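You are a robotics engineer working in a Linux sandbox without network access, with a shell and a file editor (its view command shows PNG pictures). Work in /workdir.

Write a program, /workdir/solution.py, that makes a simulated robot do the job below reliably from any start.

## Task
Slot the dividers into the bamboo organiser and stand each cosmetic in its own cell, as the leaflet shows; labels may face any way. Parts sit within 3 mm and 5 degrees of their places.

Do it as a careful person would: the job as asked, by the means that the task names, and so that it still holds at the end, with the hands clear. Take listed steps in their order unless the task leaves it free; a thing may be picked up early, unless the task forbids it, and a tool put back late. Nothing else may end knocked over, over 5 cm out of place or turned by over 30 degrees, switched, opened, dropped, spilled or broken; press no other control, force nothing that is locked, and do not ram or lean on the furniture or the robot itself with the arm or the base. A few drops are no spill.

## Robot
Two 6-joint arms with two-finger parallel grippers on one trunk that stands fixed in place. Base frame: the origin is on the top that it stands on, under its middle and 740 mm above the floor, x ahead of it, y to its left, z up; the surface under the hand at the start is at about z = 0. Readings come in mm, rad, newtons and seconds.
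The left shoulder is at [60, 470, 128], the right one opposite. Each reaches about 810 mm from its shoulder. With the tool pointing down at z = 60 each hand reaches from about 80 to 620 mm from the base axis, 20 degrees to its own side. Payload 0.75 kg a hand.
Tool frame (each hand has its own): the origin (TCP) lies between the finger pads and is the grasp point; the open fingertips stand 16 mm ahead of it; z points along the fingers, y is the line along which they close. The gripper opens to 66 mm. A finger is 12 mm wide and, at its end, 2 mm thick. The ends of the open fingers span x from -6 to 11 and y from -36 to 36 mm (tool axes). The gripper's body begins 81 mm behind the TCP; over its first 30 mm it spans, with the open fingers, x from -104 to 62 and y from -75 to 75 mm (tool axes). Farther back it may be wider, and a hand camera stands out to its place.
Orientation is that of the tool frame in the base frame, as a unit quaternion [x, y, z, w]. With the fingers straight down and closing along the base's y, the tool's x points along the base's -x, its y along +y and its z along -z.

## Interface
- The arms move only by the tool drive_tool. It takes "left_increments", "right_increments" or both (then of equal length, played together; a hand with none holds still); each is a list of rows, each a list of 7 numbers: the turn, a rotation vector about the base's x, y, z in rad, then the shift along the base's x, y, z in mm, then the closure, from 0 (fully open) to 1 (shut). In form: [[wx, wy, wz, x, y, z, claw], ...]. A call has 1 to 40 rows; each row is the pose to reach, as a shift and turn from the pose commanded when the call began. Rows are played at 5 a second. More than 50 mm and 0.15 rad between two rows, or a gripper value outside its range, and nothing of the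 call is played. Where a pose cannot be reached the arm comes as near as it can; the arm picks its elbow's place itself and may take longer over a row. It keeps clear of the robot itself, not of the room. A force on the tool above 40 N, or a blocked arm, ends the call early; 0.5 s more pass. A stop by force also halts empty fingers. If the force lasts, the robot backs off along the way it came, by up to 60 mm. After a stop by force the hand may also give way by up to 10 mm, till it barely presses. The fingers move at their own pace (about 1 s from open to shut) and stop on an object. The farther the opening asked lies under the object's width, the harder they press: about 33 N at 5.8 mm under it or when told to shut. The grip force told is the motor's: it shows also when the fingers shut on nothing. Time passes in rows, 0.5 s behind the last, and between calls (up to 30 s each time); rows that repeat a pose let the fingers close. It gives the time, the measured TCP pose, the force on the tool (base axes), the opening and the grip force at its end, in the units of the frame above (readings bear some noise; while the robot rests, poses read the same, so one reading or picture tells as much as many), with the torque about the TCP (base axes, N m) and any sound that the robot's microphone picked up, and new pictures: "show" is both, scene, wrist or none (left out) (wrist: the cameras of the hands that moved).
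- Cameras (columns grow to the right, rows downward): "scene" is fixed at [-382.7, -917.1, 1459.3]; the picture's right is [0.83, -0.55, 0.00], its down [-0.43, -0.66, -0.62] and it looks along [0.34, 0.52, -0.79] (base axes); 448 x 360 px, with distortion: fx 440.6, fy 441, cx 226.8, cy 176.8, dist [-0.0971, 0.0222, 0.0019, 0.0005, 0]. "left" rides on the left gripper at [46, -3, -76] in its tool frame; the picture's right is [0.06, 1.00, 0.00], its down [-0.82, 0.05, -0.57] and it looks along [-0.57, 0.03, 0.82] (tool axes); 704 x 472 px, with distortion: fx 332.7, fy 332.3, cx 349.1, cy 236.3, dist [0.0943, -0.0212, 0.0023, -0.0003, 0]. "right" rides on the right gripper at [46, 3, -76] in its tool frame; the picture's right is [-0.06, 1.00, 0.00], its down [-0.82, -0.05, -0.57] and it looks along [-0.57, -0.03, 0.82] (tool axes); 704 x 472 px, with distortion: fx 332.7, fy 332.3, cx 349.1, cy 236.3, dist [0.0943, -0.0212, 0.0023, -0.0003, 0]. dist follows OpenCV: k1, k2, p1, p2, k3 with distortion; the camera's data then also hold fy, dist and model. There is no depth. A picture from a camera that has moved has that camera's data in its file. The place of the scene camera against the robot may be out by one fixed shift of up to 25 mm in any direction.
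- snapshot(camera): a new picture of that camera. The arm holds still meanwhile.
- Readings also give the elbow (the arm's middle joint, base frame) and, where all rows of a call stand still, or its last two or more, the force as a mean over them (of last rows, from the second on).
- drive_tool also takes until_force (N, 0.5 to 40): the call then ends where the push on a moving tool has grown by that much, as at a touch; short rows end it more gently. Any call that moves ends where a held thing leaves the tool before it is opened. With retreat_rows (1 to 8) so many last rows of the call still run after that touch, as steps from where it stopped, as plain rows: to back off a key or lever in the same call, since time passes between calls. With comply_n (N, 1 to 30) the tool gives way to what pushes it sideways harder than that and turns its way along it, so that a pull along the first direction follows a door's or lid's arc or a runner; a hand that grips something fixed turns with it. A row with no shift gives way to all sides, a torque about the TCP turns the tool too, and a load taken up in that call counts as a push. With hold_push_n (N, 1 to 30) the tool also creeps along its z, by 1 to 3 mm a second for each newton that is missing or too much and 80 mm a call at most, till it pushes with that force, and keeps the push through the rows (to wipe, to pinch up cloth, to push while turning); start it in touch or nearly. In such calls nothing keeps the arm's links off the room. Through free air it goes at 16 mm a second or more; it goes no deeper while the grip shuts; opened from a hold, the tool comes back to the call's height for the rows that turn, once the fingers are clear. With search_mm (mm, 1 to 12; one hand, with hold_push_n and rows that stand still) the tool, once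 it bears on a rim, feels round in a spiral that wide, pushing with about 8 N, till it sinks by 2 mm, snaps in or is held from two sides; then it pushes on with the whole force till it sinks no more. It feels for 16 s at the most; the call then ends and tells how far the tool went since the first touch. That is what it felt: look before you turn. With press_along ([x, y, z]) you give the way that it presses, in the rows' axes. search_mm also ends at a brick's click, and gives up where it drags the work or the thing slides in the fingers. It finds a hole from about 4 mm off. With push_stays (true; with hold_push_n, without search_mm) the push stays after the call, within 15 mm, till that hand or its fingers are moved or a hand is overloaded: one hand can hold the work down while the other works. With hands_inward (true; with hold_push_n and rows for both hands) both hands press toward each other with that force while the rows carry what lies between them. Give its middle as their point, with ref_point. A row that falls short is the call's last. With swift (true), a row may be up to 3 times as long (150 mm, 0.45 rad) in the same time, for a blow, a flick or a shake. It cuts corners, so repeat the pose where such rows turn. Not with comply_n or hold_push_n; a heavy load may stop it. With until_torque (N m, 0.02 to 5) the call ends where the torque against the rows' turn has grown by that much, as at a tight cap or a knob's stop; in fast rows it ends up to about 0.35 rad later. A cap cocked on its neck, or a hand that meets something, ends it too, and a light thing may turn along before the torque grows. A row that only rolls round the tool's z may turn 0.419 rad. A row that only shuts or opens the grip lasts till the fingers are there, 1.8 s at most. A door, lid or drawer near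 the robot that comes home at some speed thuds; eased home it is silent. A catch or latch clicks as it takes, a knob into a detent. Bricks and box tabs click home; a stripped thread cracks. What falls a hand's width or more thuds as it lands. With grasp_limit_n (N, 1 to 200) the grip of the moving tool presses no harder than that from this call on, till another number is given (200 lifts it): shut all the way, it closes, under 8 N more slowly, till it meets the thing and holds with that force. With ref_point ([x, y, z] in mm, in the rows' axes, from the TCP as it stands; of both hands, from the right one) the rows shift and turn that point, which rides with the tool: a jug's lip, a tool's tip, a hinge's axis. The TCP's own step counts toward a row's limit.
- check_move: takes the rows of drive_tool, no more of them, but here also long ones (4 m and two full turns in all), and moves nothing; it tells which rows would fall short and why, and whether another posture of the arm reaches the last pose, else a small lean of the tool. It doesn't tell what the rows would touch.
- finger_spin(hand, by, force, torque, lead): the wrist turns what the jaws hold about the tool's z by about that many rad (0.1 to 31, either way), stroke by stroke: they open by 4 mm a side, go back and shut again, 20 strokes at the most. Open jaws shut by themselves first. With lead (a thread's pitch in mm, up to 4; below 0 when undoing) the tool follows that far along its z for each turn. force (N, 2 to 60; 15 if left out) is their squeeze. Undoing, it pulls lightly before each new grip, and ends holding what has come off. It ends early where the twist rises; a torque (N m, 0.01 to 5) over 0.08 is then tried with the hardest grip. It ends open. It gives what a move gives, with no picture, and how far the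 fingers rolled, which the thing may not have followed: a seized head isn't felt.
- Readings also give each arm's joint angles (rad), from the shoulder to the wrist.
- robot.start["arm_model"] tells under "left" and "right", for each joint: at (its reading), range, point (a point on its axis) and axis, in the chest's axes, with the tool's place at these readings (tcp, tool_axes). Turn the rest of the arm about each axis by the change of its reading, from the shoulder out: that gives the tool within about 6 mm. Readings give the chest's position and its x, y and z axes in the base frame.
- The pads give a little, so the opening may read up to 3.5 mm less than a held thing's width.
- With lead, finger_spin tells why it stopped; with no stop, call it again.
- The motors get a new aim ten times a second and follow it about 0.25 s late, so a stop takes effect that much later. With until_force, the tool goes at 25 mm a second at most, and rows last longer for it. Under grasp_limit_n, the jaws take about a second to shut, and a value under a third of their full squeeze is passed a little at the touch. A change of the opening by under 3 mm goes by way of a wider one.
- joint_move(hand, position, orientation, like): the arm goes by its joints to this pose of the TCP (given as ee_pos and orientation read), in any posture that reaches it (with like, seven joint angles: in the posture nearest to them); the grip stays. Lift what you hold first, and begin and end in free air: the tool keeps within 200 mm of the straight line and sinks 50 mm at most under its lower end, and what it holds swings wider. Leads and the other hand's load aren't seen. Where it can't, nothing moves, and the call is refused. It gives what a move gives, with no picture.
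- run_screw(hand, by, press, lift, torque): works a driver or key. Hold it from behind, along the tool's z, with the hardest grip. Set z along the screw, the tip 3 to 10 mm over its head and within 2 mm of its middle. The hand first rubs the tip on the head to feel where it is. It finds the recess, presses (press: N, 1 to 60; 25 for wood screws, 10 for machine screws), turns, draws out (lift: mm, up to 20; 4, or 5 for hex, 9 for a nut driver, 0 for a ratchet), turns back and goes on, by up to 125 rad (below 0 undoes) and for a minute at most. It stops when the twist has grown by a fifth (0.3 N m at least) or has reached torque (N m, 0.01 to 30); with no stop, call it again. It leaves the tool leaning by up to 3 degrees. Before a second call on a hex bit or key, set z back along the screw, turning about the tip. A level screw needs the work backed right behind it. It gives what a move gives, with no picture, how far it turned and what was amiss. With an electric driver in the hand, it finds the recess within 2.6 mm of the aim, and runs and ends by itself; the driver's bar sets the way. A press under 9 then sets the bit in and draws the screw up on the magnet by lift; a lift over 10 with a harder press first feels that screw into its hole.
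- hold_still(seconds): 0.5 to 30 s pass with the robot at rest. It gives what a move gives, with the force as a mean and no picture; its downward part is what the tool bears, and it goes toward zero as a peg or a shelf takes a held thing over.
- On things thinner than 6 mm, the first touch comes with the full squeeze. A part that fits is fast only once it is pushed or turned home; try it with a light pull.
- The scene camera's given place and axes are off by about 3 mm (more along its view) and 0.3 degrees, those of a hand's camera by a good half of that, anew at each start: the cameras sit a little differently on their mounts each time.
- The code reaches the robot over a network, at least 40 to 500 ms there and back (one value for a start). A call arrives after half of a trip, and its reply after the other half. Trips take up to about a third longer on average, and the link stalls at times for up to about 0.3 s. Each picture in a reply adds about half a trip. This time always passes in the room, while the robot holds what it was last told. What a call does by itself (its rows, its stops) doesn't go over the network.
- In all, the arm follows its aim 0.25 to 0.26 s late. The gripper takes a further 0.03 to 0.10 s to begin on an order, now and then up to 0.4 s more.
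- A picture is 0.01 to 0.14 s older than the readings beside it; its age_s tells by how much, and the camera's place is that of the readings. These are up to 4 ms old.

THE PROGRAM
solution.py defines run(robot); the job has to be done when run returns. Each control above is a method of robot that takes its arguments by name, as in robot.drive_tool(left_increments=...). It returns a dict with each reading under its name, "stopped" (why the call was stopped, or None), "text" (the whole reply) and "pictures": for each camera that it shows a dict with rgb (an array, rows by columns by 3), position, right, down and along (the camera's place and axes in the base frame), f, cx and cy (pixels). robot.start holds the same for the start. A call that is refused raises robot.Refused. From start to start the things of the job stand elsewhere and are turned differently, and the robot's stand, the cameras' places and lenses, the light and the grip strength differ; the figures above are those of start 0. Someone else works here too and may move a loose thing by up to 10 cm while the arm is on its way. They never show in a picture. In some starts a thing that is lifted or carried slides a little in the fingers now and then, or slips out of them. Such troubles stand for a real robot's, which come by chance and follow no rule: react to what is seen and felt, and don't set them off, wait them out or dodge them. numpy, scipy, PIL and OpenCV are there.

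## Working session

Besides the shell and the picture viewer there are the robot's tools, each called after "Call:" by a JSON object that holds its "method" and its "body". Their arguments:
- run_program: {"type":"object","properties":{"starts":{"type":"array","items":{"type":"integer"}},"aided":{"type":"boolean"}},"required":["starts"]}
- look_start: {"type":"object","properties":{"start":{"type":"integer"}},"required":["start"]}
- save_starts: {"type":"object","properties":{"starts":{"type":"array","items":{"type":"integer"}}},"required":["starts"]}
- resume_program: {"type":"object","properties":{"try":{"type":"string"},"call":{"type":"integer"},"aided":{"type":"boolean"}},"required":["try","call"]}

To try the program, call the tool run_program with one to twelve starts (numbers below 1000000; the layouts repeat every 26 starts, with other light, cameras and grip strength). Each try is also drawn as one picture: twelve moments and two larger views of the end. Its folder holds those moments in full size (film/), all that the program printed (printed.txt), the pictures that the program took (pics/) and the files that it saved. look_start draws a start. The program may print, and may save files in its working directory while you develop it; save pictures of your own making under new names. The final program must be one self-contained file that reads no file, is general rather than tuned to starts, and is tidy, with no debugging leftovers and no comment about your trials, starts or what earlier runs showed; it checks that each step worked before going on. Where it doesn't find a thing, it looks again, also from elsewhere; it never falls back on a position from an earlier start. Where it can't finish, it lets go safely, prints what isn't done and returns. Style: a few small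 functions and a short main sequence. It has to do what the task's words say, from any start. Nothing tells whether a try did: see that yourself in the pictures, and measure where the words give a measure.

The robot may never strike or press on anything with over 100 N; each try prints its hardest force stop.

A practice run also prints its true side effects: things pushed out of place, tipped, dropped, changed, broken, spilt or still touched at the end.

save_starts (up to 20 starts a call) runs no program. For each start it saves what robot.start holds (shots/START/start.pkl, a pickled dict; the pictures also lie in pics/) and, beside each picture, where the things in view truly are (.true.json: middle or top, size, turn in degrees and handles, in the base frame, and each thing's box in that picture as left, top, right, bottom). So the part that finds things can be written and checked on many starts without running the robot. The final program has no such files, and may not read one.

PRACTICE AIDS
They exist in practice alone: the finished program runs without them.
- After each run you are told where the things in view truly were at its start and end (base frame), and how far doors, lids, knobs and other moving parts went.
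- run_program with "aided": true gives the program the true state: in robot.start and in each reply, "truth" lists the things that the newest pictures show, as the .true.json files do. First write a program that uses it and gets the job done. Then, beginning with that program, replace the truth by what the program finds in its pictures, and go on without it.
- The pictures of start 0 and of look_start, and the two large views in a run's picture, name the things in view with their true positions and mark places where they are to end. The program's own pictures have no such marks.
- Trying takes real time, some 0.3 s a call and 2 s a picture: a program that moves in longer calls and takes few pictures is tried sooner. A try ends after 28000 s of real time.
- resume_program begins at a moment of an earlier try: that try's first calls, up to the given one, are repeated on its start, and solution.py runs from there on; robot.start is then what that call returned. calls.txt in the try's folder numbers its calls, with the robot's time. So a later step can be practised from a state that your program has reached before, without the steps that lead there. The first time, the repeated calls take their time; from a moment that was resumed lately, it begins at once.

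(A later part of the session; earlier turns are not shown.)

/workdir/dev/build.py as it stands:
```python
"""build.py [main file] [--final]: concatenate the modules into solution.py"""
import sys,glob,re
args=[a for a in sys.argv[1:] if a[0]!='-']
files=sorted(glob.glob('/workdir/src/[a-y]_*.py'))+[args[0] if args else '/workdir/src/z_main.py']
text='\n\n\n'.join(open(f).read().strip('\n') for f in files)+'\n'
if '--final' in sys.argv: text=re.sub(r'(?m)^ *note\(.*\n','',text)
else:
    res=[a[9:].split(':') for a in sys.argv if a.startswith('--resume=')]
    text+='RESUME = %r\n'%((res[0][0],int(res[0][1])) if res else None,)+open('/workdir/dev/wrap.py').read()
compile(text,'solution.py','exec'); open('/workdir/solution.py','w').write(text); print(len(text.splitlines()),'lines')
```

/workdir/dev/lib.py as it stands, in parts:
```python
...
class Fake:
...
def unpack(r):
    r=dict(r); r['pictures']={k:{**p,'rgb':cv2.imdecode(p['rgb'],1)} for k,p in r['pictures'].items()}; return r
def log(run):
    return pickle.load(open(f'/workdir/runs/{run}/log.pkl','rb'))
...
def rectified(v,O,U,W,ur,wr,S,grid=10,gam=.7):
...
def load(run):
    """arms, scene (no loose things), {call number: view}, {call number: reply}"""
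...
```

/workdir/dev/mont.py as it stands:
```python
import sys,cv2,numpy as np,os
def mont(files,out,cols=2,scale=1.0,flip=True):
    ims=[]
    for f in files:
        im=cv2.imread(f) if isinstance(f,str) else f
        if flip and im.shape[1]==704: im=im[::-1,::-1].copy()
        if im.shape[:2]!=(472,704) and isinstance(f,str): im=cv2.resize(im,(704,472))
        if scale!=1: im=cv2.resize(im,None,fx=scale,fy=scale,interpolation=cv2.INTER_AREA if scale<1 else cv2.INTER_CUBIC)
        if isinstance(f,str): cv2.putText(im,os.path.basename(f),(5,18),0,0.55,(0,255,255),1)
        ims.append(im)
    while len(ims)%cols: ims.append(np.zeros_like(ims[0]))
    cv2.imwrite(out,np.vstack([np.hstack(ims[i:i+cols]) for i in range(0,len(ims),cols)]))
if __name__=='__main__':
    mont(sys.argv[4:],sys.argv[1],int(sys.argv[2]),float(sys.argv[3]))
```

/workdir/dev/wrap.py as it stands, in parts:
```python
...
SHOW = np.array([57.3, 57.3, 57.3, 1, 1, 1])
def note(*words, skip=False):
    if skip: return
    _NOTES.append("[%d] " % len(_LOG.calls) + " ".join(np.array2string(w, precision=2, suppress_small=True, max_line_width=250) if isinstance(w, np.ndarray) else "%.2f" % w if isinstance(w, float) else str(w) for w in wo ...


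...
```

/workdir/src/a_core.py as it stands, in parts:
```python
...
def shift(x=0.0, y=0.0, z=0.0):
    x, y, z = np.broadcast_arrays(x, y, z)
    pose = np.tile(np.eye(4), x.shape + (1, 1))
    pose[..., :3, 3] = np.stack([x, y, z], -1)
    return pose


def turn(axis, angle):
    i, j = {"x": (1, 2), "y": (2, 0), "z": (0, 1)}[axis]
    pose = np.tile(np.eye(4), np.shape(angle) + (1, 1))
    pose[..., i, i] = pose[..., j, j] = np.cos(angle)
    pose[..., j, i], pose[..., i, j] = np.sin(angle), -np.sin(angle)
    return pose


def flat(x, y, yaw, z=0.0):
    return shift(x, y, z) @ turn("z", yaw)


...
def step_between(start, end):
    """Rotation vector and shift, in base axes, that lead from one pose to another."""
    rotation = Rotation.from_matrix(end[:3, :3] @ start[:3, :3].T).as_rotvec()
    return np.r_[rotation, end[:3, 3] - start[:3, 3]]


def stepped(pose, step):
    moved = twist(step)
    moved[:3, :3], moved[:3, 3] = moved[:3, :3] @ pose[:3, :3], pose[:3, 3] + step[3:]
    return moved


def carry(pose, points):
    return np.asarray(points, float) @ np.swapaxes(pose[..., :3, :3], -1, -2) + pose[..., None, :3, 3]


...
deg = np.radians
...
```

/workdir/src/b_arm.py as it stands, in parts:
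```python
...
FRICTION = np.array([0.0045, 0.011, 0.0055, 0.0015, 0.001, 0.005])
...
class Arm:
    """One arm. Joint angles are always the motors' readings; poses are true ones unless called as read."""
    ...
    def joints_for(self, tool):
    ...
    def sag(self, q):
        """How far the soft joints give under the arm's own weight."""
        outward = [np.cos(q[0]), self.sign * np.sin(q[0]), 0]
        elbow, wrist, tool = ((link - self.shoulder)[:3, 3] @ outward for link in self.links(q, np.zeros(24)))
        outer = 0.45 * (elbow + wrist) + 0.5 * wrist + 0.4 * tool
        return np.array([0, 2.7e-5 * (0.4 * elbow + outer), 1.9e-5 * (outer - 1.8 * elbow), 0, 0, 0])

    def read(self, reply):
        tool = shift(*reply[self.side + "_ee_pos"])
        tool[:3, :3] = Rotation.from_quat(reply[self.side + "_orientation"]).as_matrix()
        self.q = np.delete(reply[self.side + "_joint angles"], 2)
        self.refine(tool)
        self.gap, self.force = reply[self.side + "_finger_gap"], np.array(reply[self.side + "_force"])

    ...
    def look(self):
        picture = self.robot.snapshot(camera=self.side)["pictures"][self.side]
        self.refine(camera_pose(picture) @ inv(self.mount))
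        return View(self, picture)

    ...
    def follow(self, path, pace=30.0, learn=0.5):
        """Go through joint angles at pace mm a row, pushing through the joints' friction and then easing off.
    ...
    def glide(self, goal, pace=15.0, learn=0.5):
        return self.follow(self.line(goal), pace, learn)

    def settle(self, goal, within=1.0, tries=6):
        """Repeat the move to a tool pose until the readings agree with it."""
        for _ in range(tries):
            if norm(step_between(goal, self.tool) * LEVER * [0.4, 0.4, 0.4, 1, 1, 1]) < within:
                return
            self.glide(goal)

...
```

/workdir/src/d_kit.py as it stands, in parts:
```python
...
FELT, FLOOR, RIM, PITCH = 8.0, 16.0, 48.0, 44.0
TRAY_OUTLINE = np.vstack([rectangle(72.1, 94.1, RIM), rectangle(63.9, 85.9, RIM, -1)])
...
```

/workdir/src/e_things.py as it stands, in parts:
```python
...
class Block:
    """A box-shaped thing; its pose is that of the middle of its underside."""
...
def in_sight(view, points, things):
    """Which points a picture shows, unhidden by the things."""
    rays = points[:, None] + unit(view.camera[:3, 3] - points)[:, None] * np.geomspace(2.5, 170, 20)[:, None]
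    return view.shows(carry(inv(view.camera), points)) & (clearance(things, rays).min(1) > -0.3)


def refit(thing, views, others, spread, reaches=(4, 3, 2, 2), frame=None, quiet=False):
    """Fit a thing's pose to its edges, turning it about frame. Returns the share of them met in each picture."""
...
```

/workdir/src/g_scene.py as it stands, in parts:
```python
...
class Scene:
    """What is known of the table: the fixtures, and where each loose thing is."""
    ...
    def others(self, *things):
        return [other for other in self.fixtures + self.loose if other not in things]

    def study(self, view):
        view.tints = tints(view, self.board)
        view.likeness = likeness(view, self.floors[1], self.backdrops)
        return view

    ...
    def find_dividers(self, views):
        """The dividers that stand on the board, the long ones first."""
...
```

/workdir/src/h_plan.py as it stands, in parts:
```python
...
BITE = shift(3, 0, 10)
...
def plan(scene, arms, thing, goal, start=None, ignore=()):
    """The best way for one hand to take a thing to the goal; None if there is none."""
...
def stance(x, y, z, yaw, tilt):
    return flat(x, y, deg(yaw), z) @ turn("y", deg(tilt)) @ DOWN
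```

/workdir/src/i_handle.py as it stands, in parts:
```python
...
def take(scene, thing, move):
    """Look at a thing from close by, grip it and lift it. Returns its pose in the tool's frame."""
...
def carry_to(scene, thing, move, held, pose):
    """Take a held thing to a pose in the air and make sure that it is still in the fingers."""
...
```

```bash
cd /workdir && sed -n '/MOVE/,$p' runs/013_start3/notes.txt | grep -v route | cut -c1-130 | head -28; echo;  sed -n '/MOVE/,$p' runs/013_start0/notes.txt | grep -v route | cut -c1-130 | head -34
```

```text
[36] MOVE long divider left 42.45 [253.42 314.82   8.  ] [368.79  70.32  16.  ] [0. 0. 0.]
[39] refit long divider [-0.    0.    0.14 -0.2   0.   -0.  ] [0.   0.   0.07 0.06 0.13 0.  ] [0.88]
[42] refit long divider [ 0.    0.   -0.11  0.06  0.78  0.  ] [0.   0.   0.05 0.04 0.1  0.  ] [0.84]
[43] gripped long divider True 3.40 4 [-0.11 -0.01  0.01  0.14 -0.84 -0.3 ] [-1.2  0.7 -0.4]
[49] pressed [-0.62 -0.36  0.2   1.68 -0.12 -0.36] [ 3.3 -4.8  8. ]
[51] refit rim [ 0.   -0.    0.   -0.11  0.06 -0.09] [0.   0.   0.   0.08 0.83 0.76] [0.68]
[51] refit long divider [ 0.   -0.    0.54 -0.61  0.85 -0.  ] [0.   0.   0.06 0.05 0.11 0.  ] [0.8]
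[51] squared [ 0.    0.55 -0.54  0.85 -0.6  -0.39] [-0.54 -0.22  0.11 -0.13 -0.42 -0.24] [ 1.1 -1.5 -0.4]
[54] slot [-5.3  -0.07  0.03 -0.02 -3.8  47.42] [ 2.8 -5.1  0.5]
[55] slot [-5.22 -0.12  0.12 -0.65 -2.28 35.17] [ 0.2 -0.2  0.3]
[56] slot [-5.15 -0.06 -0.46 -3.19  2.51 34.79] [-4.   4.3 -2.4]
[57] slot [-0.41 -0.15 -0.19 -1.21  2.72 30.58] [-4.9  6.3 -0.7]
[58] slot [-0.31 -0.05  0.12 -0.15  1.44 24.63] [-1.3  2.1  0.7]
[59] slot [-1.22 -0.78  0.36  0.86 -1.45 14.18] [-1.3  2.8 15.9]
[59] BLOCKED
[64] pressed [-0.2  -0.12 -0.    0.48 -0.89 -4.7 ] [-1.8  2.1 -0.2]
[66] refit rim [ 0.   -0.    0.   -0.26  0.86 -0.71] [0.   0.   0.   0.12 0.93 0.79] [0.47]
[66] refit long divider [ 0.   -0.    0.03 -0.05  0.87 -0.  ] [0.   0.   0.06 0.05 0.1  0.  ] [0.79]
[66] squared [-0.   -0.03 -0.03  0.83 -0.05 -4.81] [ 0.03 -0.03 -0.15 -0.41 -0.79 -5.52] [ 0.6 -2.2 -0.7]
[68] slot [-4.8  -0.02  0.15  0.59 -3.16 47.69] [ 0.5 -0.3 -0.5]
[69] slot [-5.23 -0.09 -0.01  0.32 -3.97 35.99] [ 4.6 -6.3  0.6]
[70] slot [-5.41 -0.12 -0.37 -2.33  0.57 35.42] [-2.9  1.3 -2. ]
[71] slot [-0.56 -0.12 -0.05 -1.47  0.74 30.27] [-5.9  8.2 -1.4]
[72] slot [-0.61 -0.29  0.1   0.55 -1.28 23.92] [0.5 0.  0.4]
[73] slot [-1.66 -1.03  0.04  2.42 -4.63 14.98] [ 1.3 -0.6 14.1]
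[73] BLOCKED
[78] pressed [-0.11 -0.17 -0.05 -0.02 -0.3  -3.36] [ 1.7 -4.2  1.8]
[80] refit rim [ 0.   -0.   -0.   -0.24  0.68 -0.56] [0.   0.   0.   0.08 0.89 0.74] [0.78]

[36] MOVE long divider left 42.45 [203.54 261.72   8.  ] [317.27  16.26  16.  ] [0. 0. 0.]
[39] refit long divider [-0.    0.    0.07 -0.52 -0.08 -0.  ] [0.   0.   0.07 0.06 0.16 0.  ] [0.91]
[45] refit long divider [-0.   -0.   -0.03  0.09  0.89 -0.  ] [0.   0.   0.05 0.03 0.14 0.  ] [0.85]
[46] gripped long divider True 3.00 4 [ 0.13 -0.02 -0.15  0.14 -0.47 -0.59] [ 1.3 -2.6  0.2]
[50] pressed [-0.4  -0.1   0.1   0.23 -1.42 -0.63] [-0.2 -1.4  6.2]
[52] refit long divider [-0.    0.    0.14  0.06  0.17 -0.  ] [0.   0.   0.05 0.05 0.14 0.  ] [0.79]
[52] squared [-0.   -0.34 -0.14 -0.17 -0.06 -0.07] [-0.34  0.13  0.06 -1.44 -1.33 -0.22] [-1.4  3.2 -0.9]
[56] slot [-5.01 -0.12  0.07  0.38 -2.75 47.11] [ 1.3 -2.3 -0.4]
[57] slot [-4.89  0.03  0.19 -0.38 -2.28 37.3 ] [-4.9  5.5 -1.1]
[58] slot [-5.27 -0.    0.01 -1.54  2.31 37.31] [-1.1  1.5 -0.8]
[59] slot [-0.71 -0.02 -0.2  -1.38  2.93 30.73] [-4.6  5.9 -1.9]
[60] slot [-0.38 -0.   -0.07 -0.2   1.76 23.6 ] [-3.3  5.8 -0.8]
[61] slot [-0.72 -0.31 -0.1   0.66  0.42 11.11] [ 0.5 -1.1 13.9]
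[61] BLOCKED
[64] pressed [-0.65 -0.14 -0.09  0.65 -1.53 -1.19] [ 2.8 -7.1  6. ]
[66] refit long divider [-0.    0.   -0.04 -0.07  0.31 -0.  ] [0.   0.   0.05 0.04 0.11 0.  ] [0.75]
[66] squared [-0.   -0.74  0.04 -0.3   0.07 -0.89] [-0.74  0.02 -0.02 -0.59 -1.66 -1.2 ] [-0.6  0.4 -1. ]
[70] slot [-5.12  0.17  0.41  0.38 -3.07 47.29] [-0.5  0.6 -1.3]
[71] slot [-4.88 -0.07  0.14  0.52 -1.58 34.7 ] [ 0.6  0.  -0.9]
[72] slot [-5.14 -0.16  0.14 -0.68  3.37 33.91] [ 1.9 -3.7  0. ]
[73] slot [-0.37 -0.25  0.06 -0.12  3.09 27.73] [0.6 0.8 0.7]
[74] slot [ 0.01 -0.15  0.19  0.27  2.61 21.35] [-5.7  8.1 -0.7]
[75] slot [-0.59 -0.41  0.19  0.98  0.85 11.33] [-6.5 10.1 11.4]
[75] BLOCKED
[80] pressed [-0.8  -0.39  0.01  0.8  -2.07  2.54] [-0.9 -0.3 12.9]
[82] refit long divider [-0.    0.    0.09 -0.1  -0.28 -0.  ] [0.   0.   0.05 0.04 0.12 0.  ] [0.88]
[82] squared [-0.   -0.89 -0.09  0.18  0.12  3.08] [-0.89 -0.32 -0.03 -0.29 -2.24  2.69] [-1.7  3.9 -0.8]
[86] slot [-5.22 -0.14 -0.08  0.17 -3.82 46.55] [ 3.  -5.1  0.1]
[87] slot [-5.16 -0.1   0.01  0.24 -3.02 36.69] [ 0.6 -2.9  0.4]
[88] slot [-5.12 -0.1  -0.    0.47  2.28 33.68] [ 5.4 -9.9 -0.2]
[89] slot [-0.28 -0.1   0.01  0.25  3.12 29.4 ] [-3.   4.2 -2. ]
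[90] slot [ 0.05 -0.07 -0.01  0.7   2.25 21.67] [-3.9  5.8 -2.4]
[91] slot [-0.17 -0.22  0.11  1.99  0.55 -0.22] [ 1.2 -2.   2. ]
[95] refit rim [ 0.    0.    0.   -0.25  0.59  1.01] [0.   0.   0.   0.06 0.21 0.11] [0.64]
```

```bash
cd /workdir/dev && export OMP_NUM_THREADS=1 OPENBLAS_NUM_THREADS=1 && cat > x4.py <<'E'
from lib import *
from mont import mont
arms,S,V,R=load('013_start3'); first=[S.study(v) for v in list(V.values())[:16]]; D=S.find_dividers(first); S.loose=D
ims=[]
for d in (D[0],max(D,key=lambda d:d.pose[0,3])):
    c=[]
    for v in first:
        e=carry(inv(d.pose),[v.camera[:3,3]])[0]; side=np.sign(e[1])
        P=carry(d.pose,[(x,2*side,z) for x in(-d.half[0],0,d.half[0]) for z in (2,34)])
        c.append((in_sight(v,P,S.others(d)).sum()+abs(e[1])/norm(e)**2*300,side,v))
    for sc,side,v in sorted(c,key=lambda x:-x[0])[:2]:
        ims.append(rectified(v,carry(d.pose,[(0,2*side,0)])[0],d.pose[:3,0],d.pose[:3,2],(-95,95),(-6,42),7,0))
mont(ims,'/workdir/v/p.png',1,1,False)
E
python x4.py
```

```text
(no output)
```

View /workdir/v/p.png

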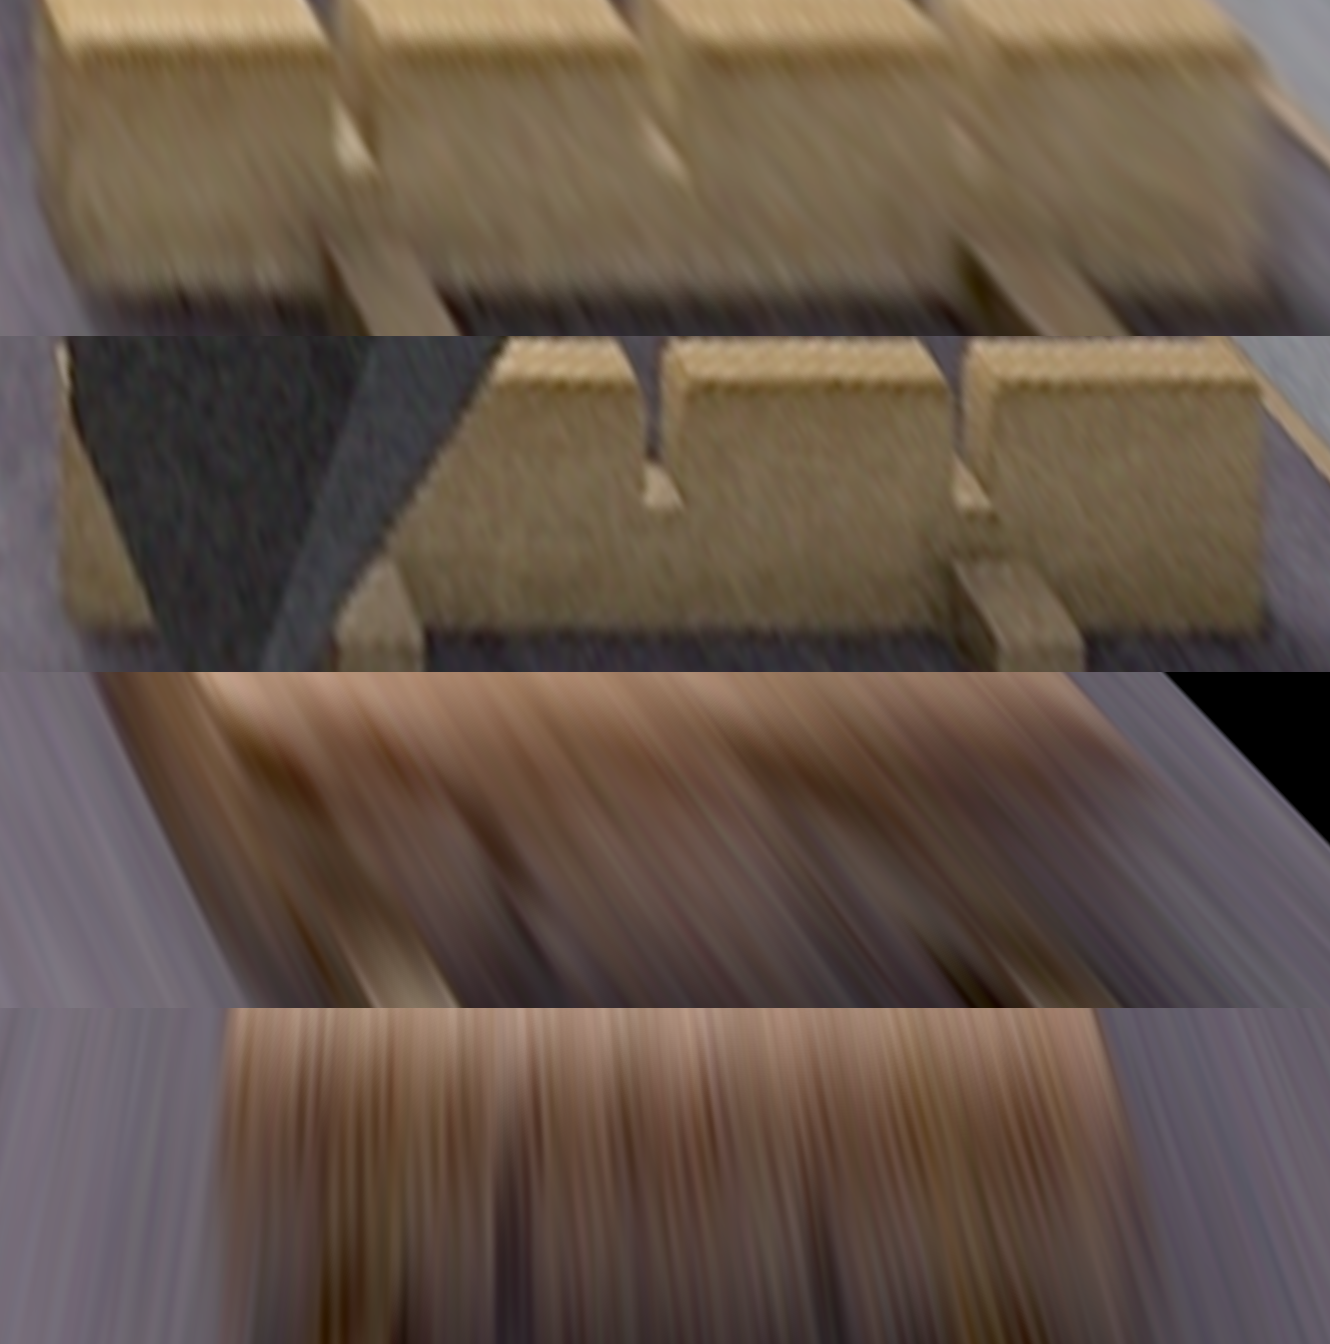

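```bash
cd /workdir && cat > dev/m_obs.py <<'E'
SURVEY = {
    "left": [(130, 140, 260, -30, 10), (120, 160, 230, -15, 0), (180, 150, 250, 55, 0),
             (470, 300, 220, -105, 0), (420, 280, 260, -165, 10), (430, 80, 280, 180, 25)],
    "right": [(440, -110, 280, -90, 15), (390, -70, 230, -45, 5), (150, -340, 270, 45, 10), (130, -170, 240, 30, 10)]}


def run(robot):
    left, right = arms = [Arm(robot, side) for side in ("left", "right")]
    views = []
    for arm, places in (arms[1], []), (arms[0], SURVEY["left"]), (arms[1], SURVEY["right"]):
        for place in places:
            arm.follow([arm.joints_for(stance(*place))], 35, 0)
            views.append(arm.look())
        if arm is left or not places:
            arm.follow([arm.joints_for(stance(390, -370 * arm.sign, 280, 0, 0))], 35, 0)
    scene = Scene(arms, views)
    views = [scene.study(view) for view in views]
    scene.loose = scene.find_dividers(views)
    x, y = scene.tray[:2, 3]
    right.follow([right.joints_for(stance(x - 140, y - 80, 170, 20, -5))], 35, 0)
    thing, goal = scene.loose[0], scene.tray @ flat(22, 0, deg(90), FLOOR)
    move = plan(scene, [left], thing, goal)
    goal, arm = move.goal, left
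    held = take(scene, thing, move)

    def watch(label):
        view = right.look()
        rim = Block("rim", scene.tray, (0, 0, 2 * RIM), TRAY_OUTLINE)
        refit(rim, [view], scene.others(thing), (0, 0, 0.02, 3, 3, 0.5), (8, 6, 4, 3, 2), quiet=True)
        found = []
        for angle in deg([0, -4, 4, -8, 8]):
            thing.pose = arm.tool @ BITE @ turn("y", angle) @ inv(BITE) @ held
            share = refit(thing, [view], scene.others(thing), (0.005, 0.08, 0.01, 3, 0.7, 3), (6, 4, 3, 2), arm.tool @ BITE, quiet=True)[0]
            found.append((share, thing.pose))
        share, thing.pose = max(found, key=lambda one: one[0])
        note(label, "read", step_between(goal, arm.tool @ held) * SHOW, "seen", step_between(goal, thing.pose)[[0, 4, 5]] * SHOW[[0, 4, 5]], share, "tray", step_between(scene.tray, rim.pose)[2:5] * SHOW[2:5], arm.force)

    carry_to(scene, thing, move, held, shift(z=55) @ goal)
    watch("hover")
    along, height, dip = np.array([(-3, 47, 7.5), (-3, 34.5, 7.5), (4, 34.5, 7.5), (3, 30, 3.5), (3, 26, 0), (0.5, 20, 0), (0, 10, 0), (0, -4, 0)]).T
    for side in (1, -1):
        way = goal @ shift(side * along, 0, height) @ turn("y", side * dip / thing.half[0]) @ inv(held)
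        arm.glide(way[0], 10)
        arm.settle(way[0], 1.1)
        watch("start")
        for tool in way[1:]:
            arm.glide(tool, 3, 0)
            watch("step")
        arm.glide(shift(z=55) @ goal @ inv(held), 7, 0)
        watch("up")
        held = inv(arm.tool) @ thing.pose
E
python dev/build.py dev/m_obs.py
```

```text
1229 lines
```

Call:
{"method": "run_program", "body": {"starts": [3,0]}}

```text
start 3: the program ran to its end; ended at 168 s after 75 calls; force stops 0; side effects: og long0 is still touched; picture: runs/014_start3/film.png
truly, at the start (base frame, mm): long divider middle [253.0, 313.0, 26.0], turned -90.0 degrees; long divider middle [307.0, 313.0, 26.0], turned -90.0 degrees; short divider middle [361.0, 313.0, 26.0], turned -90.0 degrees; short divider middle [415.0, 313.0, 26.0], turned -90.0 degrees; short divider middle [469.0, 313.0, 26.0], turned -90.0 degrees; primer bottle middle [465.0, 116.0, 58.0], turned -138.0 degrees; face mist middle [221.0, -313.0, 54.0], turned -44.0 degrees; lip gloss middle [397.0, -247.0, 57.0], turned -90.0 degrees; kabuki brush middle [479.0, -313.0, 46.0], turned 121.0 degrees; red lipstick middle [117.0, -218.0, 38.0], turned -98.0 degrees; pink lipstick middle [412.0, -314.0, 38.0], turned -87.0 degrees; orange lipstick middle [400.0, -186.0, 46.0], turned 49.0 degrees; blush stick middle [430.0, -96.0, 43.0], turned -34.0 degrees; blue nail varnish middle [268.0, -192.0, 45.0], turned -5.0 degrees; green nail varnish middle [125.0, -156.0, 37.0], turned -68.0 degrees; yellow nail varnish middle [494.0, -29.0, 45.0], turned 45.0 degrees
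truly, at the end (base frame, mm): long divider middle [365.0, 69.0, 92.0], turned -90.0 degrees; long divider middle [307.0, 313.0, 26.0], turned -90.0 degrees; short divider middle [361.0, 313.0, 26.0], turned -90.0 degrees; short divider middle [415.0, 313.0, 26.0], turned -90.0 degrees; short divider middle [469.0, 313.0, 26.0], turned -90.0 degrees; primer bottle middle [465.0, 116.0, 58.0], turned -138.0 degrees; face mist middle [221.0, -313.0, 54.0], turned -44.0 degrees; lip gloss middle [397.0, -247.0, 57.0], turned -90.0 degrees; kabuki brush middle [479.0, -313.0, 46.0], turned 121.0 degrees; red lipstick middle [117.0, -218.0, 38.0], turned -98.0 degrees; pink lipstick middle [412.0, -314.0, 38.0], turned -87.0 degrees; orange lipstick middle [400.0, -186.0, 46.0], turned 49.0 degrees; blush stick middle [430.0, -96.0, 43.0], turned -34.0 degrees; blue nail varnish middle [268.0, -192.0, 45.0], turned -5.0 degrees; green nail varnish middle [125.0, -156.0, 37.0], turned -68.0 degrees; yellow nail varnish middle [494.0, -29.0, 45.0], turned 45.0 degrees
calls 75 pics 31 cpu 6 real 229

start 0: the program ran to its end; ended at 144 s after 81 calls; force stops 0; side effects: og long0 is still touched; picture: runs/014_start0/film.png
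truly, at the start (base frame, mm): long divider middle [203.0, 263.0, 26.0], turned -90.0 degrees; long divider middle [257.0, 263.0, 26.0], turned -90.0 degrees; short divider middle [311.0, 263.0, 26.0], turned -90.0 degrees; short divider middle [365.0, 263.0, 26.0], turned -90.0 degrees; short divider middle [419.0, 263.0, 26.0], turned -90.0 degrees; primer bottle middle [329.0, -229.0, 58.0], turned 86.0 degrees; face mist middle [216.0, -402.0, 54.0], turned 23.0 degrees; lip gloss middle [347.0, -297.0, 57.0], turned -90.0 degrees; kabuki brush middle [116.0, -39.0, 46.0], turned -19.0 degrees; red lipstick middle [108.0, -104.0, 38.0], turned 119.0 degrees; pink lipstick middle [157.0, 74.0, 38.0], turned 67.0 degrees; orange lipstick middle [188.0, 123.0, 46.0], turned -39.0 degrees; blush stick middle [247.0, -174.0, 43.0], turned -34.0 degrees; blue nail varnish middle [97.0, -261.0, 14.0], turned -93.0 degrees; green nail varnish middle [432.0, -302.0, 45.0], turned 120.0 degrees; yellow nail varnish middle [333.0, -151.0, 45.0], turned 14.0 degrees
truly, at the end (base frame, mm): long divider middle [315.0, 19.0, 87.0], turned -90.0 degrees; long divider middle [257.0, 263.0, 26.0], turned -90.0 degrees; short divider middle [311.0, 263.0, 26.0], turned -90.0 degrees; short divider middle [365.0, 263.0, 26.0], turned -90.0 degrees; short divider middle [419.0, 263.0, 26.0], turned -90.0 degrees; primer bottle middle [329.0, -229.0, 58.0], turned 86.0 degrees; face mist middle [216.0, -402.0, 54.0], turned 23.0 degrees; lip gloss middle [347.0, -297.0, 57.0], turned -90.0 degrees; kabuki brush middle [116.0, -39.0, 46.0], turned -19.0 degrees; red lipstick middle [108.0, -104.0, 38.0], turned 119.0 degrees; pink lipstick middle [157.0, 74.0, 38.0], turned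 67.0 degrees; blush stick middle [247.0, -174.0, 43.0], turned -34.0 degrees; blue nail varnish middle [97.0, -261.0, 14.0], turned -93.0 degrees; green nail varnish middle [432.0, -302.0, 45.0], turned 120.0 degrees; yellow nail varnish middle [333.0, -151.0, 45.0], turned 14.0 degrees; bamboo organiser middle [294.0, 17.0, 28.0], turned -90.0 degrees
calls 81 pics 31 cpu 6 real 206
```

```bash
cd /workdir && for r in 014_start3 014_start0; do sed -n '/gripped/,$p' runs/$r/notes.txt | grep -v route | cut -c1-170 ; echo; done
```

```text
[31] gripped long divider True 3.40 4 [-0.1  -0.09 -0.04  0.31  0.29 -0.02] [ 0.8 -1.   0.1]
[34] hover read [-0.45 -0.26 -0.11  0.85 -0.59 57.84] seen [-0.17 -0.23 57.27] 0.68 tray [ 0.03 -0.09 -0.08] [-0.1  0.4  0.7]
[39] start read [-5.16  0.05  0.15  0.29 -3.05 47.09] seen [-4.81 -2.93 46.43] 0.78 tray [-0.01 -0.1  -0.17] [ 2.1 -1.3 -1.6]
[41] step read [-5.12 -0.15  0.07 -0.62 -1.56 37.09] seen [-4.82 -1.6  36.59] 0.68 tray [ 0.05 -0.17 -0.11] [-5.4  5.1 -1.1]
[43] step read [-5.66 -0.07 -0.42 -0.96  1.2  36.41] seen [-5.56  1.01 36.04] 0.69 tray [ 0.2  -0.28  0.29] [ 3.6 -5.2  0.7]
[45] step read [-2.52  0.02  0.12 -0.66  2.63 31.31] seen [-1.51  0.58 31.34] 0.66 tray [ 0.58 -0.44  1.5 ] [ 0.  -0.1  0.4]
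[47] step read [-0.26 -0.12  0.3   0.28  2.91 27.2 ] seen [ 0.95  1.24 26.74] 0.68 tray [ 0.6  -0.51  1.64] [ 2.7 -5.2 -0.8]
[49] step read [ 0.01 -0.05  0.14  0.46  2.45 20.82] seen [ 0.65  1.28 20.65] 0.76 tray [ 0.59 -0.46  1.64] [-0.5  1.8 -0.7]
[51] step read [-0.03  0.13  0.25  0.52  1.32 11.72] seen [ 0.48  1.45 11.29] 0.78 tray [ 0.6  -0.51  1.61] [-1.5  3.6  1. ]
[53] step read [-0.21 -0.19  0.19  1.1   1.21  0.01] seen [ 0.67  2.   -1.41] 0.77 tray [ 0.54 -0.5   1.63] [-2.2  4.1  0.5]
[55] up read [-0.19 -0.    0.29  1.65  0.12 53.57] seen [ 0.22  0.44 52.49] 0.77 tray [ 0.56 -0.55  1.81] [ 3.9 -2.2 -1. ]
[59] start read [ 4.87 -0.1  -0.09  0.01  2.57 47.76] seen [ 4.62  1.59 48.13] 0.76 tray [ 0.55 -0.52  1.81] [ 2.6 -3.3  1.1]
[61] step read [ 4.85  0.03 -0.   -0.37  2.74 35.84] seen [ 3.46  1.66 36.7 ] 0.78 tray [ 0.55 -0.53  1.7 ] [-3.5  3.6  0.4]
[63] step read [ 5.1   0.15  0.1   1.91 -0.22 35.68] seen [ 3.32 -0.92 35.97] 0.72 tray [ 0.54 -0.38  1.16] [-4.8  7.5 -2.2]
[65] step read [ 2.42  0.06  0.16 -0.23 -3.26 29.82] seen [-0.02 -3.88 30.65] 0.76 tray [ 0.5  -0.43  1.11] [ 0.3 -0.6 -0.7]
[67] step read [-0.24  0.14 -0.07  0.22 -2.89 25.94] seen [-2.52 -3.54 26.51] 0.69 tray [ 0.55 -0.4   1.15] [ 2.5 -3.4  1.5]
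[69] step read [-0.15 -0.07  0.14  0.1  -1.38 21.36] seen [-4.8  -2.64 22.85] 0.70 tray [ 0.5  -0.43  1.14] [-1.9  1.9  0. ]
[71] step read [-0.45 -0.18  0.08  0.93 -2.4  12.93] seen [-9.36 -5.11 16.61] 0.69 tray [ 0.5  -0.36  1.13] [ 2.1 -2.8  0.9]
[73] step read [-1.22 -0.81 -0.03  1.98 -4.04 10.53] seen [-10.62  -6.56  15.44] 0.72 tray [ 0.52 -0.31  1.12] [-0.7 -1.2 14.1]
[75] up read [ 0.43  0.31 -0.13 -1.56  1.3  52.57] seen [-8.45 -1.03 55.66] 0.58 tray [ 0.65 -0.31  1.53] [-4.1  4.8 -2.4]

[31] gripped long divider True 3.00 4 [-0.32 -0.11  0.15  0.42 -0.05 -0.02] [-0.7  0.6  1.5]
[34] hover read [ 0.12  0.18  0.19  1.95  0.16 53.3 ] seen [ 0.5   0.55 52.69] 0.72 tray [-0.07  0.06  0.39] [ 0.7 -1.6 -0.2]
[41] start read [-5.14 -0.04 -0.02 -0.3  -3.38 47.48] seen [-4.74 -3.1  46.44] 0.73 tray [-0.08  0.12  0.28] [-1.8  0.8 -1.1]
[43] step read [-5.1  -0.03 -0.11 -0.4  -2.36 36.63] seen [-4.75 -2.3  36.15] 0.70 tray [-0.09  0.06  0.28] [-3.5  5.9 -2.2]
[45] step read [-5.53 -0.28 -0.37 -0.13  1.52 36.71] seen [-5.5   1.31 36.52] 0.66 tray [0.04 0.   0.53] [ 1.9 -5.4 -0.8]
[47] step read [-2.79 -0.3  -0.02  0.05  2.31 32.55] seen [-2.73  2.29 32.08] 0.65 tray [ 0.31 -0.03  1.36] [ 0.7 -1.  -0.6]
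[49] step read [-0.58 -0.04 -0.   -0.05  2.97 29.07] seen [ 0.72  1.28 28.89] 0.59 tray [ 0.43 -0.3   1.97] [-3.   4.6 -1.2]
[51] step read [ 0.02 -0.04  0.13  0.58  1.93 20.85] seen [ 0.67  1.34 20.64] 0.74 tray [ 0.43 -0.47  1.76] [-0.6 -0.8 -0.9]
[53] step read [-0.12 -0.2   0.12  1.44  1.22 12.65] seen [ 0.24  1.17 12.19] 0.70 tray [ 0.32 -0.32  1.47] [ 1.7 -0.2  1.3]
[55] step read [-0.2  -0.27  0.11  1.27  1.69 -0.21] seen [-0.46  1.12 -0.97] 0.68 tray [ 0.29 -0.27  1.31] [-5.  10.2 -1.1]
[57] up read [ 0.09  0.03  0.17  1.11  1.07 53.02] seen [ 0.37  1.06 52.58] 0.73 tray [ 0.29 -0.22  1.4 ] [-0.1  0.9 -1. ]
[65] start read [ 5.27  0.19 -0.08 -0.09  2.9  44.88] seen [ 5.37  3.18 44.54] 0.68 tray [ 0.29 -0.23  1.35] [-1.   1.9 -0.8]
[67] step read [ 4.75 -0.15 -0.04  0.99  1.46 36.37] seen [ 4.66  1.22 36.51] 0.70 tray [ 0.29 -0.27  1.34] [ 3.4 -4.   1. ]
[69] step read [ 5.41  0.02  0.22  2.19 -1.29 36.42] seen [ 5.38 -1.23 36.21] 0.72 tray [-0.15  0.19 -0.82] [-6.  12.3 -2.6]
[71] step read [ 2.73 -0.05  0.27  1.16 -1.18 28.65] seen [ 3.05 -1.38 28.52] 0.66 tray [-0.15  0.18 -1.08] [-1.8  4.6 -1.9]
[73] step read [ 0.19 -0.22  0.12  1.51 -1.46 23.59] seen [ 0.81 -1.86 23.27] 0.74 tray [-0.18  0.15 -1.09] [ 3.5 -4.5 -0.8]
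[75] step read [-0.02 -0.35  0.06  1.3  -1.52 20.06] seen [ 0.33 -2.11 20.16] 0.74 tray [-0.17  0.16 -1.08] [ 4.5 -7.4  1. ]
[77] step read [-0.13 -0.34  0.13  1.17 -0.54 12.48] seen [ 0.54 -1.29 12.43] 0.73 tray [-0.13  0.01 -0.99] [-1.9  4.8 -0.9]
[79] step read [-0.33 -0.24  0.14  1.28 -1.68 -0.71] seen [-0.61 -2.29 -1.47] 0.71 tray [-0.12  0.04 -1.  ] [-0.8  2.2  0.8]
[81] up read [ 0.4   0.18  0.12 -0.79  1.22 51.75] seen [ 1.12  1.66 51.19] 0.66 tray [ 0.04 -0.58 -0.61] [-3.   5.9 -2.8]
```

```bash
cd /workdir/dev && export OMP_NUM_THREADS=1 OPENBLAS_NUM_THREADS=1 && cat > x5.py <<'E'
from lib import *
from mont import mont
d=log(sys.argv[1]); x,y,w,h,s=map(int,sys.argv[2].split(',')); ims=[]
for k in map(int,sys.argv[4:]):
    im=list(unpack(d['calls'][k-1][2])['pictures'].values())[0]['rgb'][::-1,::-1,::-1]
    im=cv2.resize(np.uint8(255*(im[y:y+h,x:x+w]/255)**.7),None,fx=s,fy=s,interpolation=cv2.INTER_CUBIC); cv2.putText(im,str(k),(5,25),0,.8,(0,255,255),2); ims.append(im)
mont(ims,'/workdir/v/p.png',int(sys.argv[3]),1,False)
E
python x5.py 014_start3 170,130,300,170,2 2 61 63 65 67 69 73
```

```text
(no output)
```

View /workdir/v/p.png

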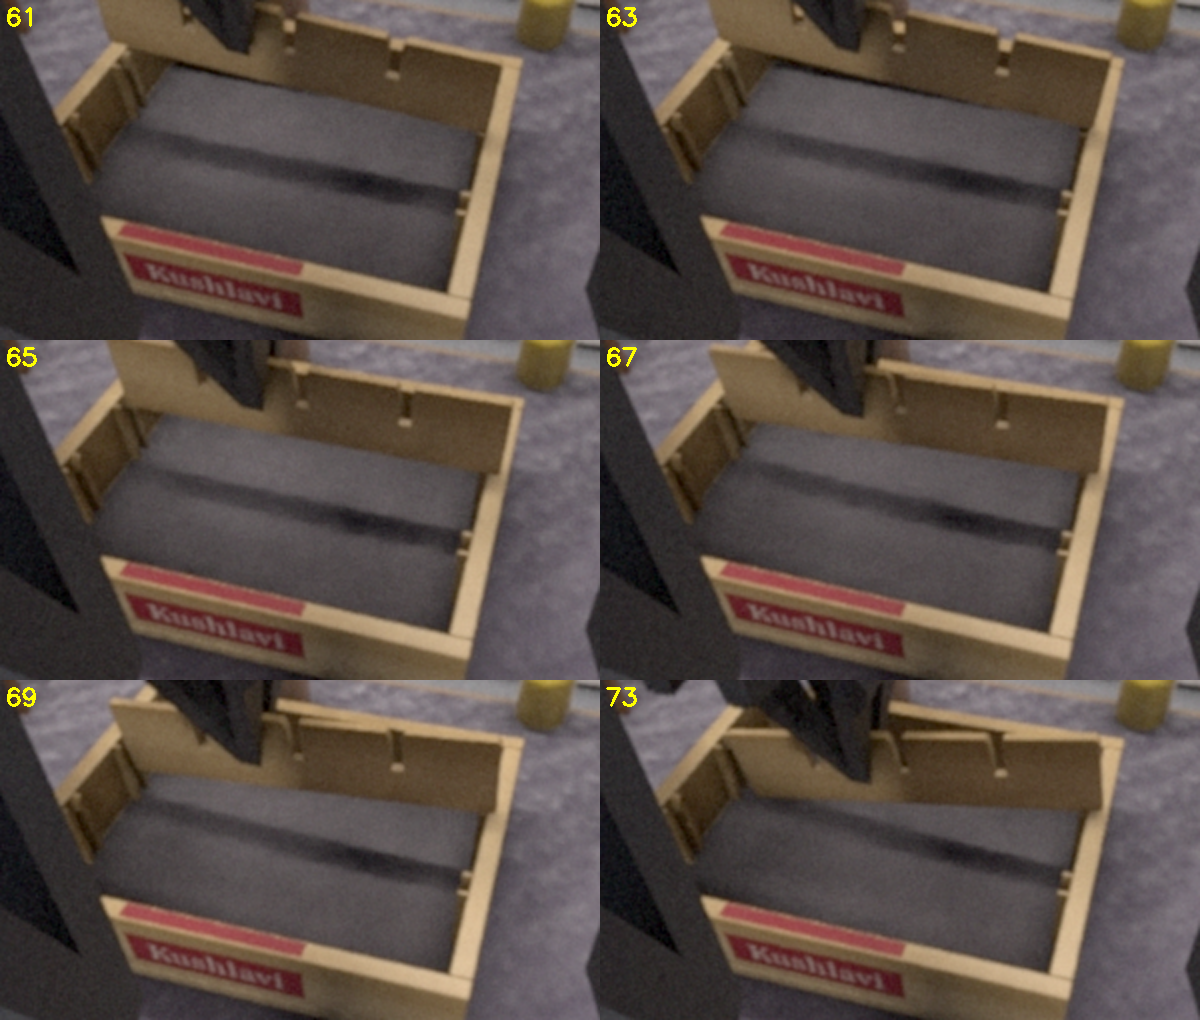

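```bash
cd /workdir/dev && export OMP_NUM_THREADS=1 OPENBLAS_NUM_THREADS=1 && cat > x6.py <<'E'
from lib import *
def table(run,side='left'):
    d=log(run); F=Fake(unpack(d['start'])); A=Arm(F,side); aim=A.aim; out=[]
    for n,(nm,a,r) in enumerate(d['calls'],1):
        rows=a.get(side+'_increments')
        if rows:
            q0=A.q; A.read(r); P=[stepped(aim,np.array(x[:6])) for x in rows]; aim=P[-1]; Q=A.joints_for(np.array(P))
            if len(rows)>3: out.append((n,q0,A.q,Q[-2],Q[-1],A.sag(A.q),A.force))
            if r['stopped']: break
    return out
if __name__=='__main__':
  np.set_printoptions(precision=1)
  for run in ('012_start0','013_start0','013_start5','012_start5','013_start3','014_start3'):
    T=table(run); q0,q1,qp,qe,sag=(np.array([t[k] for t in T]) for k in range(1,6)); print(run,len(T))
    for j in range(6):
        s=np.sign(qp-qe)[:,j]; full=np.abs(qp-qe)[:,j]>.8*FRICTION[j]; y=1e3*(qp+sag-q1)[:,j]; mv=(q1-q0)[:,j]*s*1e3; o=''
        for lo,hi in ((.4,2),(2,8),(8,60),(60,9999)):
            m=full&(mv>lo)&(mv<hi); 
            if m.sum()>5 and abs(s[m].sum())<m.sum():
                X=np.c_[np.ones(m.sum()),s[m]]; c=np.linalg.lstsq(X,y[m],rcond=None)[0]; o+=' | n%3d b%5.1f f%5.1f sd%4.1f'%(m.sum(),*c,1.48*np.median(np.abs(y[m]-X@c)))
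            else: o+=' | '+' '*25
        print(j,FRICTION[j]*1e3,o,'stuck',(full&(mv<.4)).sum())
E
python x6.py
```

```text
012_start0 181
0 4.5  | n 13 b  1.0 f  6.7 sd 1.9 | n 13 b  1.4 f  5.5 sd 1.3 | n 19 b  0.5 f  5.8 sd 1.6 | n 20 b -0.4 f  5.0 sd 3.4 stuck 18
1 11.0  | n 13 b -0.8 f 14.8 sd 3.4 | n 38 b -2.5 f 13.8 sd 2.8 | n 51 b -3.9 f  9.6 sd 6.9 | n 37 b -3.0 f 10.1 sd 4.6 stuck 22
2 5.5  | n 13 b -2.6 f  7.8 sd 1.8 | n 28 b -1.5 f  8.2 sd 3.7 | n 60 b -3.6 f  8.0 sd 4.5 | n 46 b -6.9 f  9.7 sd 4.3 stuck 24
3 1.5  | n 15 b -4.1 f  3.3 sd 1.7 | n 31 b -4.4 f  1.0 sd 2.3 | n 29 b -4.8 f -0.0 sd 3.7 | n 15 b -0.8 f -0.3 sd 4.9 stuck 8
4 1.0  | n  7 b  6.4 f  4.6 sd 4.2 | n 27 b  5.4 f  2.4 sd 2.7 | n 60 b  2.8 f -0.1 sd 4.1 | n 58 b  6.8 f  0.7 sd 4.1 stuck 21
5 5.0  | n 15 b  4.2 f  7.1 sd 2.8 | n 28 b  3.8 f  5.5 sd 4.8 | n 32 b  4.5 f  2.1 sd 2.9 | n 26 b  0.9 f  5.5 sd 7.0 stuck 12
013_start0 119
0 4.5  | n  9 b  2.1 f  5.5 sd 1.1 | n  9 b  2.1 f  7.5 sd 2.2 | n 11 b  0.1 f  5.8 sd 3.5 | n 13 b  0.9 f  3.8 sd 3.3 stuck 9
1 11.0  |                           | n 13 b -1.7 f 14.2 sd 3.4 | n 63 b  0.9 f 14.8 sd 4.4 | n 16 b -1.4 f 10.1 sd 5.4 stuck 20
2 5.5  | n  9 b -0.7 f  7.7 sd 1.2 | n  8 b -4.0 f  9.1 sd 2.8 | n 38 b -2.3 f 10.5 sd 5.2 | n 39 b -3.9 f  8.0 sd 4.6 stuck 15
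3 1.5  | n  8 b -5.9 f  3.0 sd 0.7 | n  9 b -4.8 f  1.3 sd 1.5 | n 17 b -5.0 f  2.2 sd 3.0 |                           stuck 5
4 1.0  | n  8 b  7.8 f  2.9 sd 2.7 | n 10 b  5.7 f  1.1 sd 4.6 | n 41 b  4.8 f  3.2 sd 5.1 | n 41 b  5.3 f  3.6 sd 3.1 stuck 11
5 5.0  | n  8 b  2.8 f  8.0 sd 0.9 | n 18 b  3.5 f  5.9 sd 2.8 | n 16 b  4.6 f  4.7 sd 3.6 | n 16 b  1.0 f  3.9 sd 3.9 stuck 8
013_start5 89
0 4.5  |                           | n  7 b  1.0 f  5.9 sd 3.7 | n  9 b -0.6 f  6.1 sd 3.3 | n 10 b -0.4 f  2.1 sd 3.4 stuck 12
1 11.0  | n  9 b -2.1 f 14.8 sd 6.7 | n 10 b -3.4 f 13.4 sd 3.2 | n 19 b -2.2 f 13.9 sd 5.7 | n 19 b -2.5 f 11.3 sd 3.8 stuck 22
2 5.5  |                           | n 10 b  1.2 f  4.3 sd10.1 | n 20 b  1.6 f  8.8 sd 5.3 | n 33 b -2.5 f  7.8 sd 7.2 stuck 16
3 1.5  | n  7 b -3.2 f  5.1 sd 3.2 | n 11 b -2.0 f  1.8 sd 4.5 | n  6 b -0.3 f  3.0 sd 5.1 | n  8 b -0.7 f  2.6 sd 1.5 stuck 8
4 1.0  | n  7 b  0.9 f  4.2 sd 2.6 | n  8 b  0.3 f -0.1 sd 3.4 | n 23 b  0.0 f -0.5 sd 7.5 | n 32 b  6.3 f  6.6 sd 9.0 stuck 12
5 5.0  |                           | n 14 b  1.3 f  3.9 sd 2.5 | n 17 b  1.0 f  5.2 sd 3.6 | n 16 b -0.0 f  5.2 sd 4.8 stuck 8
012_start5 74
0 4.5  |                           |                           | n 13 b  0.6 f  4.8 sd 3.5 | n 12 b  0.6 f  3.8 sd 2.9 stuck 6
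1 11.0  | n  9 b -6.5 f 14.3 sd 4.0 | n  9 b -4.0 f 13.3 sd 2.5 | n 16 b -2.5 f 11.5 sd 8.7 | n 21 b -0.8 f 10.2 sd 3.1 stuck 9
2 5.5  |                           | n 12 b -2.9 f  6.7 sd 4.1 | n 17 b -3.5 f  9.2 sd 4.0 | n 25 b-10.2 f 11.4 sd 6.9 stuck 8
3 1.5  | n  8 b -3.4 f  4.4 sd 4.9 |                           | n  6 b  0.9 f  1.8 sd 7.2 | n 10 b -0.3 f  1.7 sd 4.0 stuck 6
4 1.0  |                           | n  9 b  4.5 f  1.1 sd 1.9 | n 23 b  3.9 f  3.0 sd 3.7 | n 22 b 10.6 f  5.6 sd 6.7 stuck 6
5 5.0  | n  6 b  5.7 f  9.5 sd 4.1 | n 10 b  4.6 f  5.0 sd 2.4 | n 17 b  2.2 f  4.6 sd 4.5 | n 17 b -0.1 f  4.6 sd 4.3 stuck 7
013_start3 70
0 4.5  |                           | n  9 b -1.6 f  5.0 sd 1.9 | n  7 b -2.2 f  5.4 sd 0.9 | n  9 b -0.8 f  3.3 sd 1.6 stuck 2
1 11.0  |                           | n 12 b  0.9 f 17.1 sd11.8 | n 25 b  0.4 f 13.1 sd 3.7 | n 16 b -1.3 f 13.1 sd 7.0 stuck 9
2 5.5  |                           |                           | n 24 b -2.2 f  9.5 sd 5.7 | n 27 b -1.6 f  8.0 sd 5.0 stuck 7
3 1.5  |                           |                           | n 11 b  3.5 f  2.2 sd 2.6 |                           stuck 1
4 1.0  |                           |                           | n 32 b  3.9 f  1.7 sd 5.5 | n 22 b  3.8 f  1.4 sd 4.3 stuck 5
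5 5.0  |                           | n  7 b -1.0 f  4.9 sd 1.8 | n 10 b -2.6 f  3.8 sd 4.0 | n 12 b -2.7 f  5.4 sd 3.1 stuck 2
014_start3 37
0 4.5  |                           |                           | n  6 b  0.9 f  4.7 sd 1.9 | n  6 b -0.3 f  4.2 sd 1.2 stuck 5
1 11.0  |                           |                           | n 17 b -1.3 f 12.9 sd 3.4 | n  8 b -1.3 f 10.6 sd 8.3 stuck 5
2 5.5  |                           |                           | n 12 b -0.2 f  7.5 sd 4.4 | n 14 b -3.2 f  6.3 sd 5.0 stuck 4
3 1.5  |                           |                           | n  7 b -3.6 f  2.1 sd 1.6 |                           stuck 2
4 1.0  |                           |                           | n 13 b  3.1 f  2.0 sd 2.7 | n 13 b  4.8 f -0.6 sd 4.0 stuck 4
5 5.0  |                           |                           | n  7 b  2.5 f  2.3 sd 3.4 | n  7 b -1.4 f  5.8 sd 1.8 stuck 3
```

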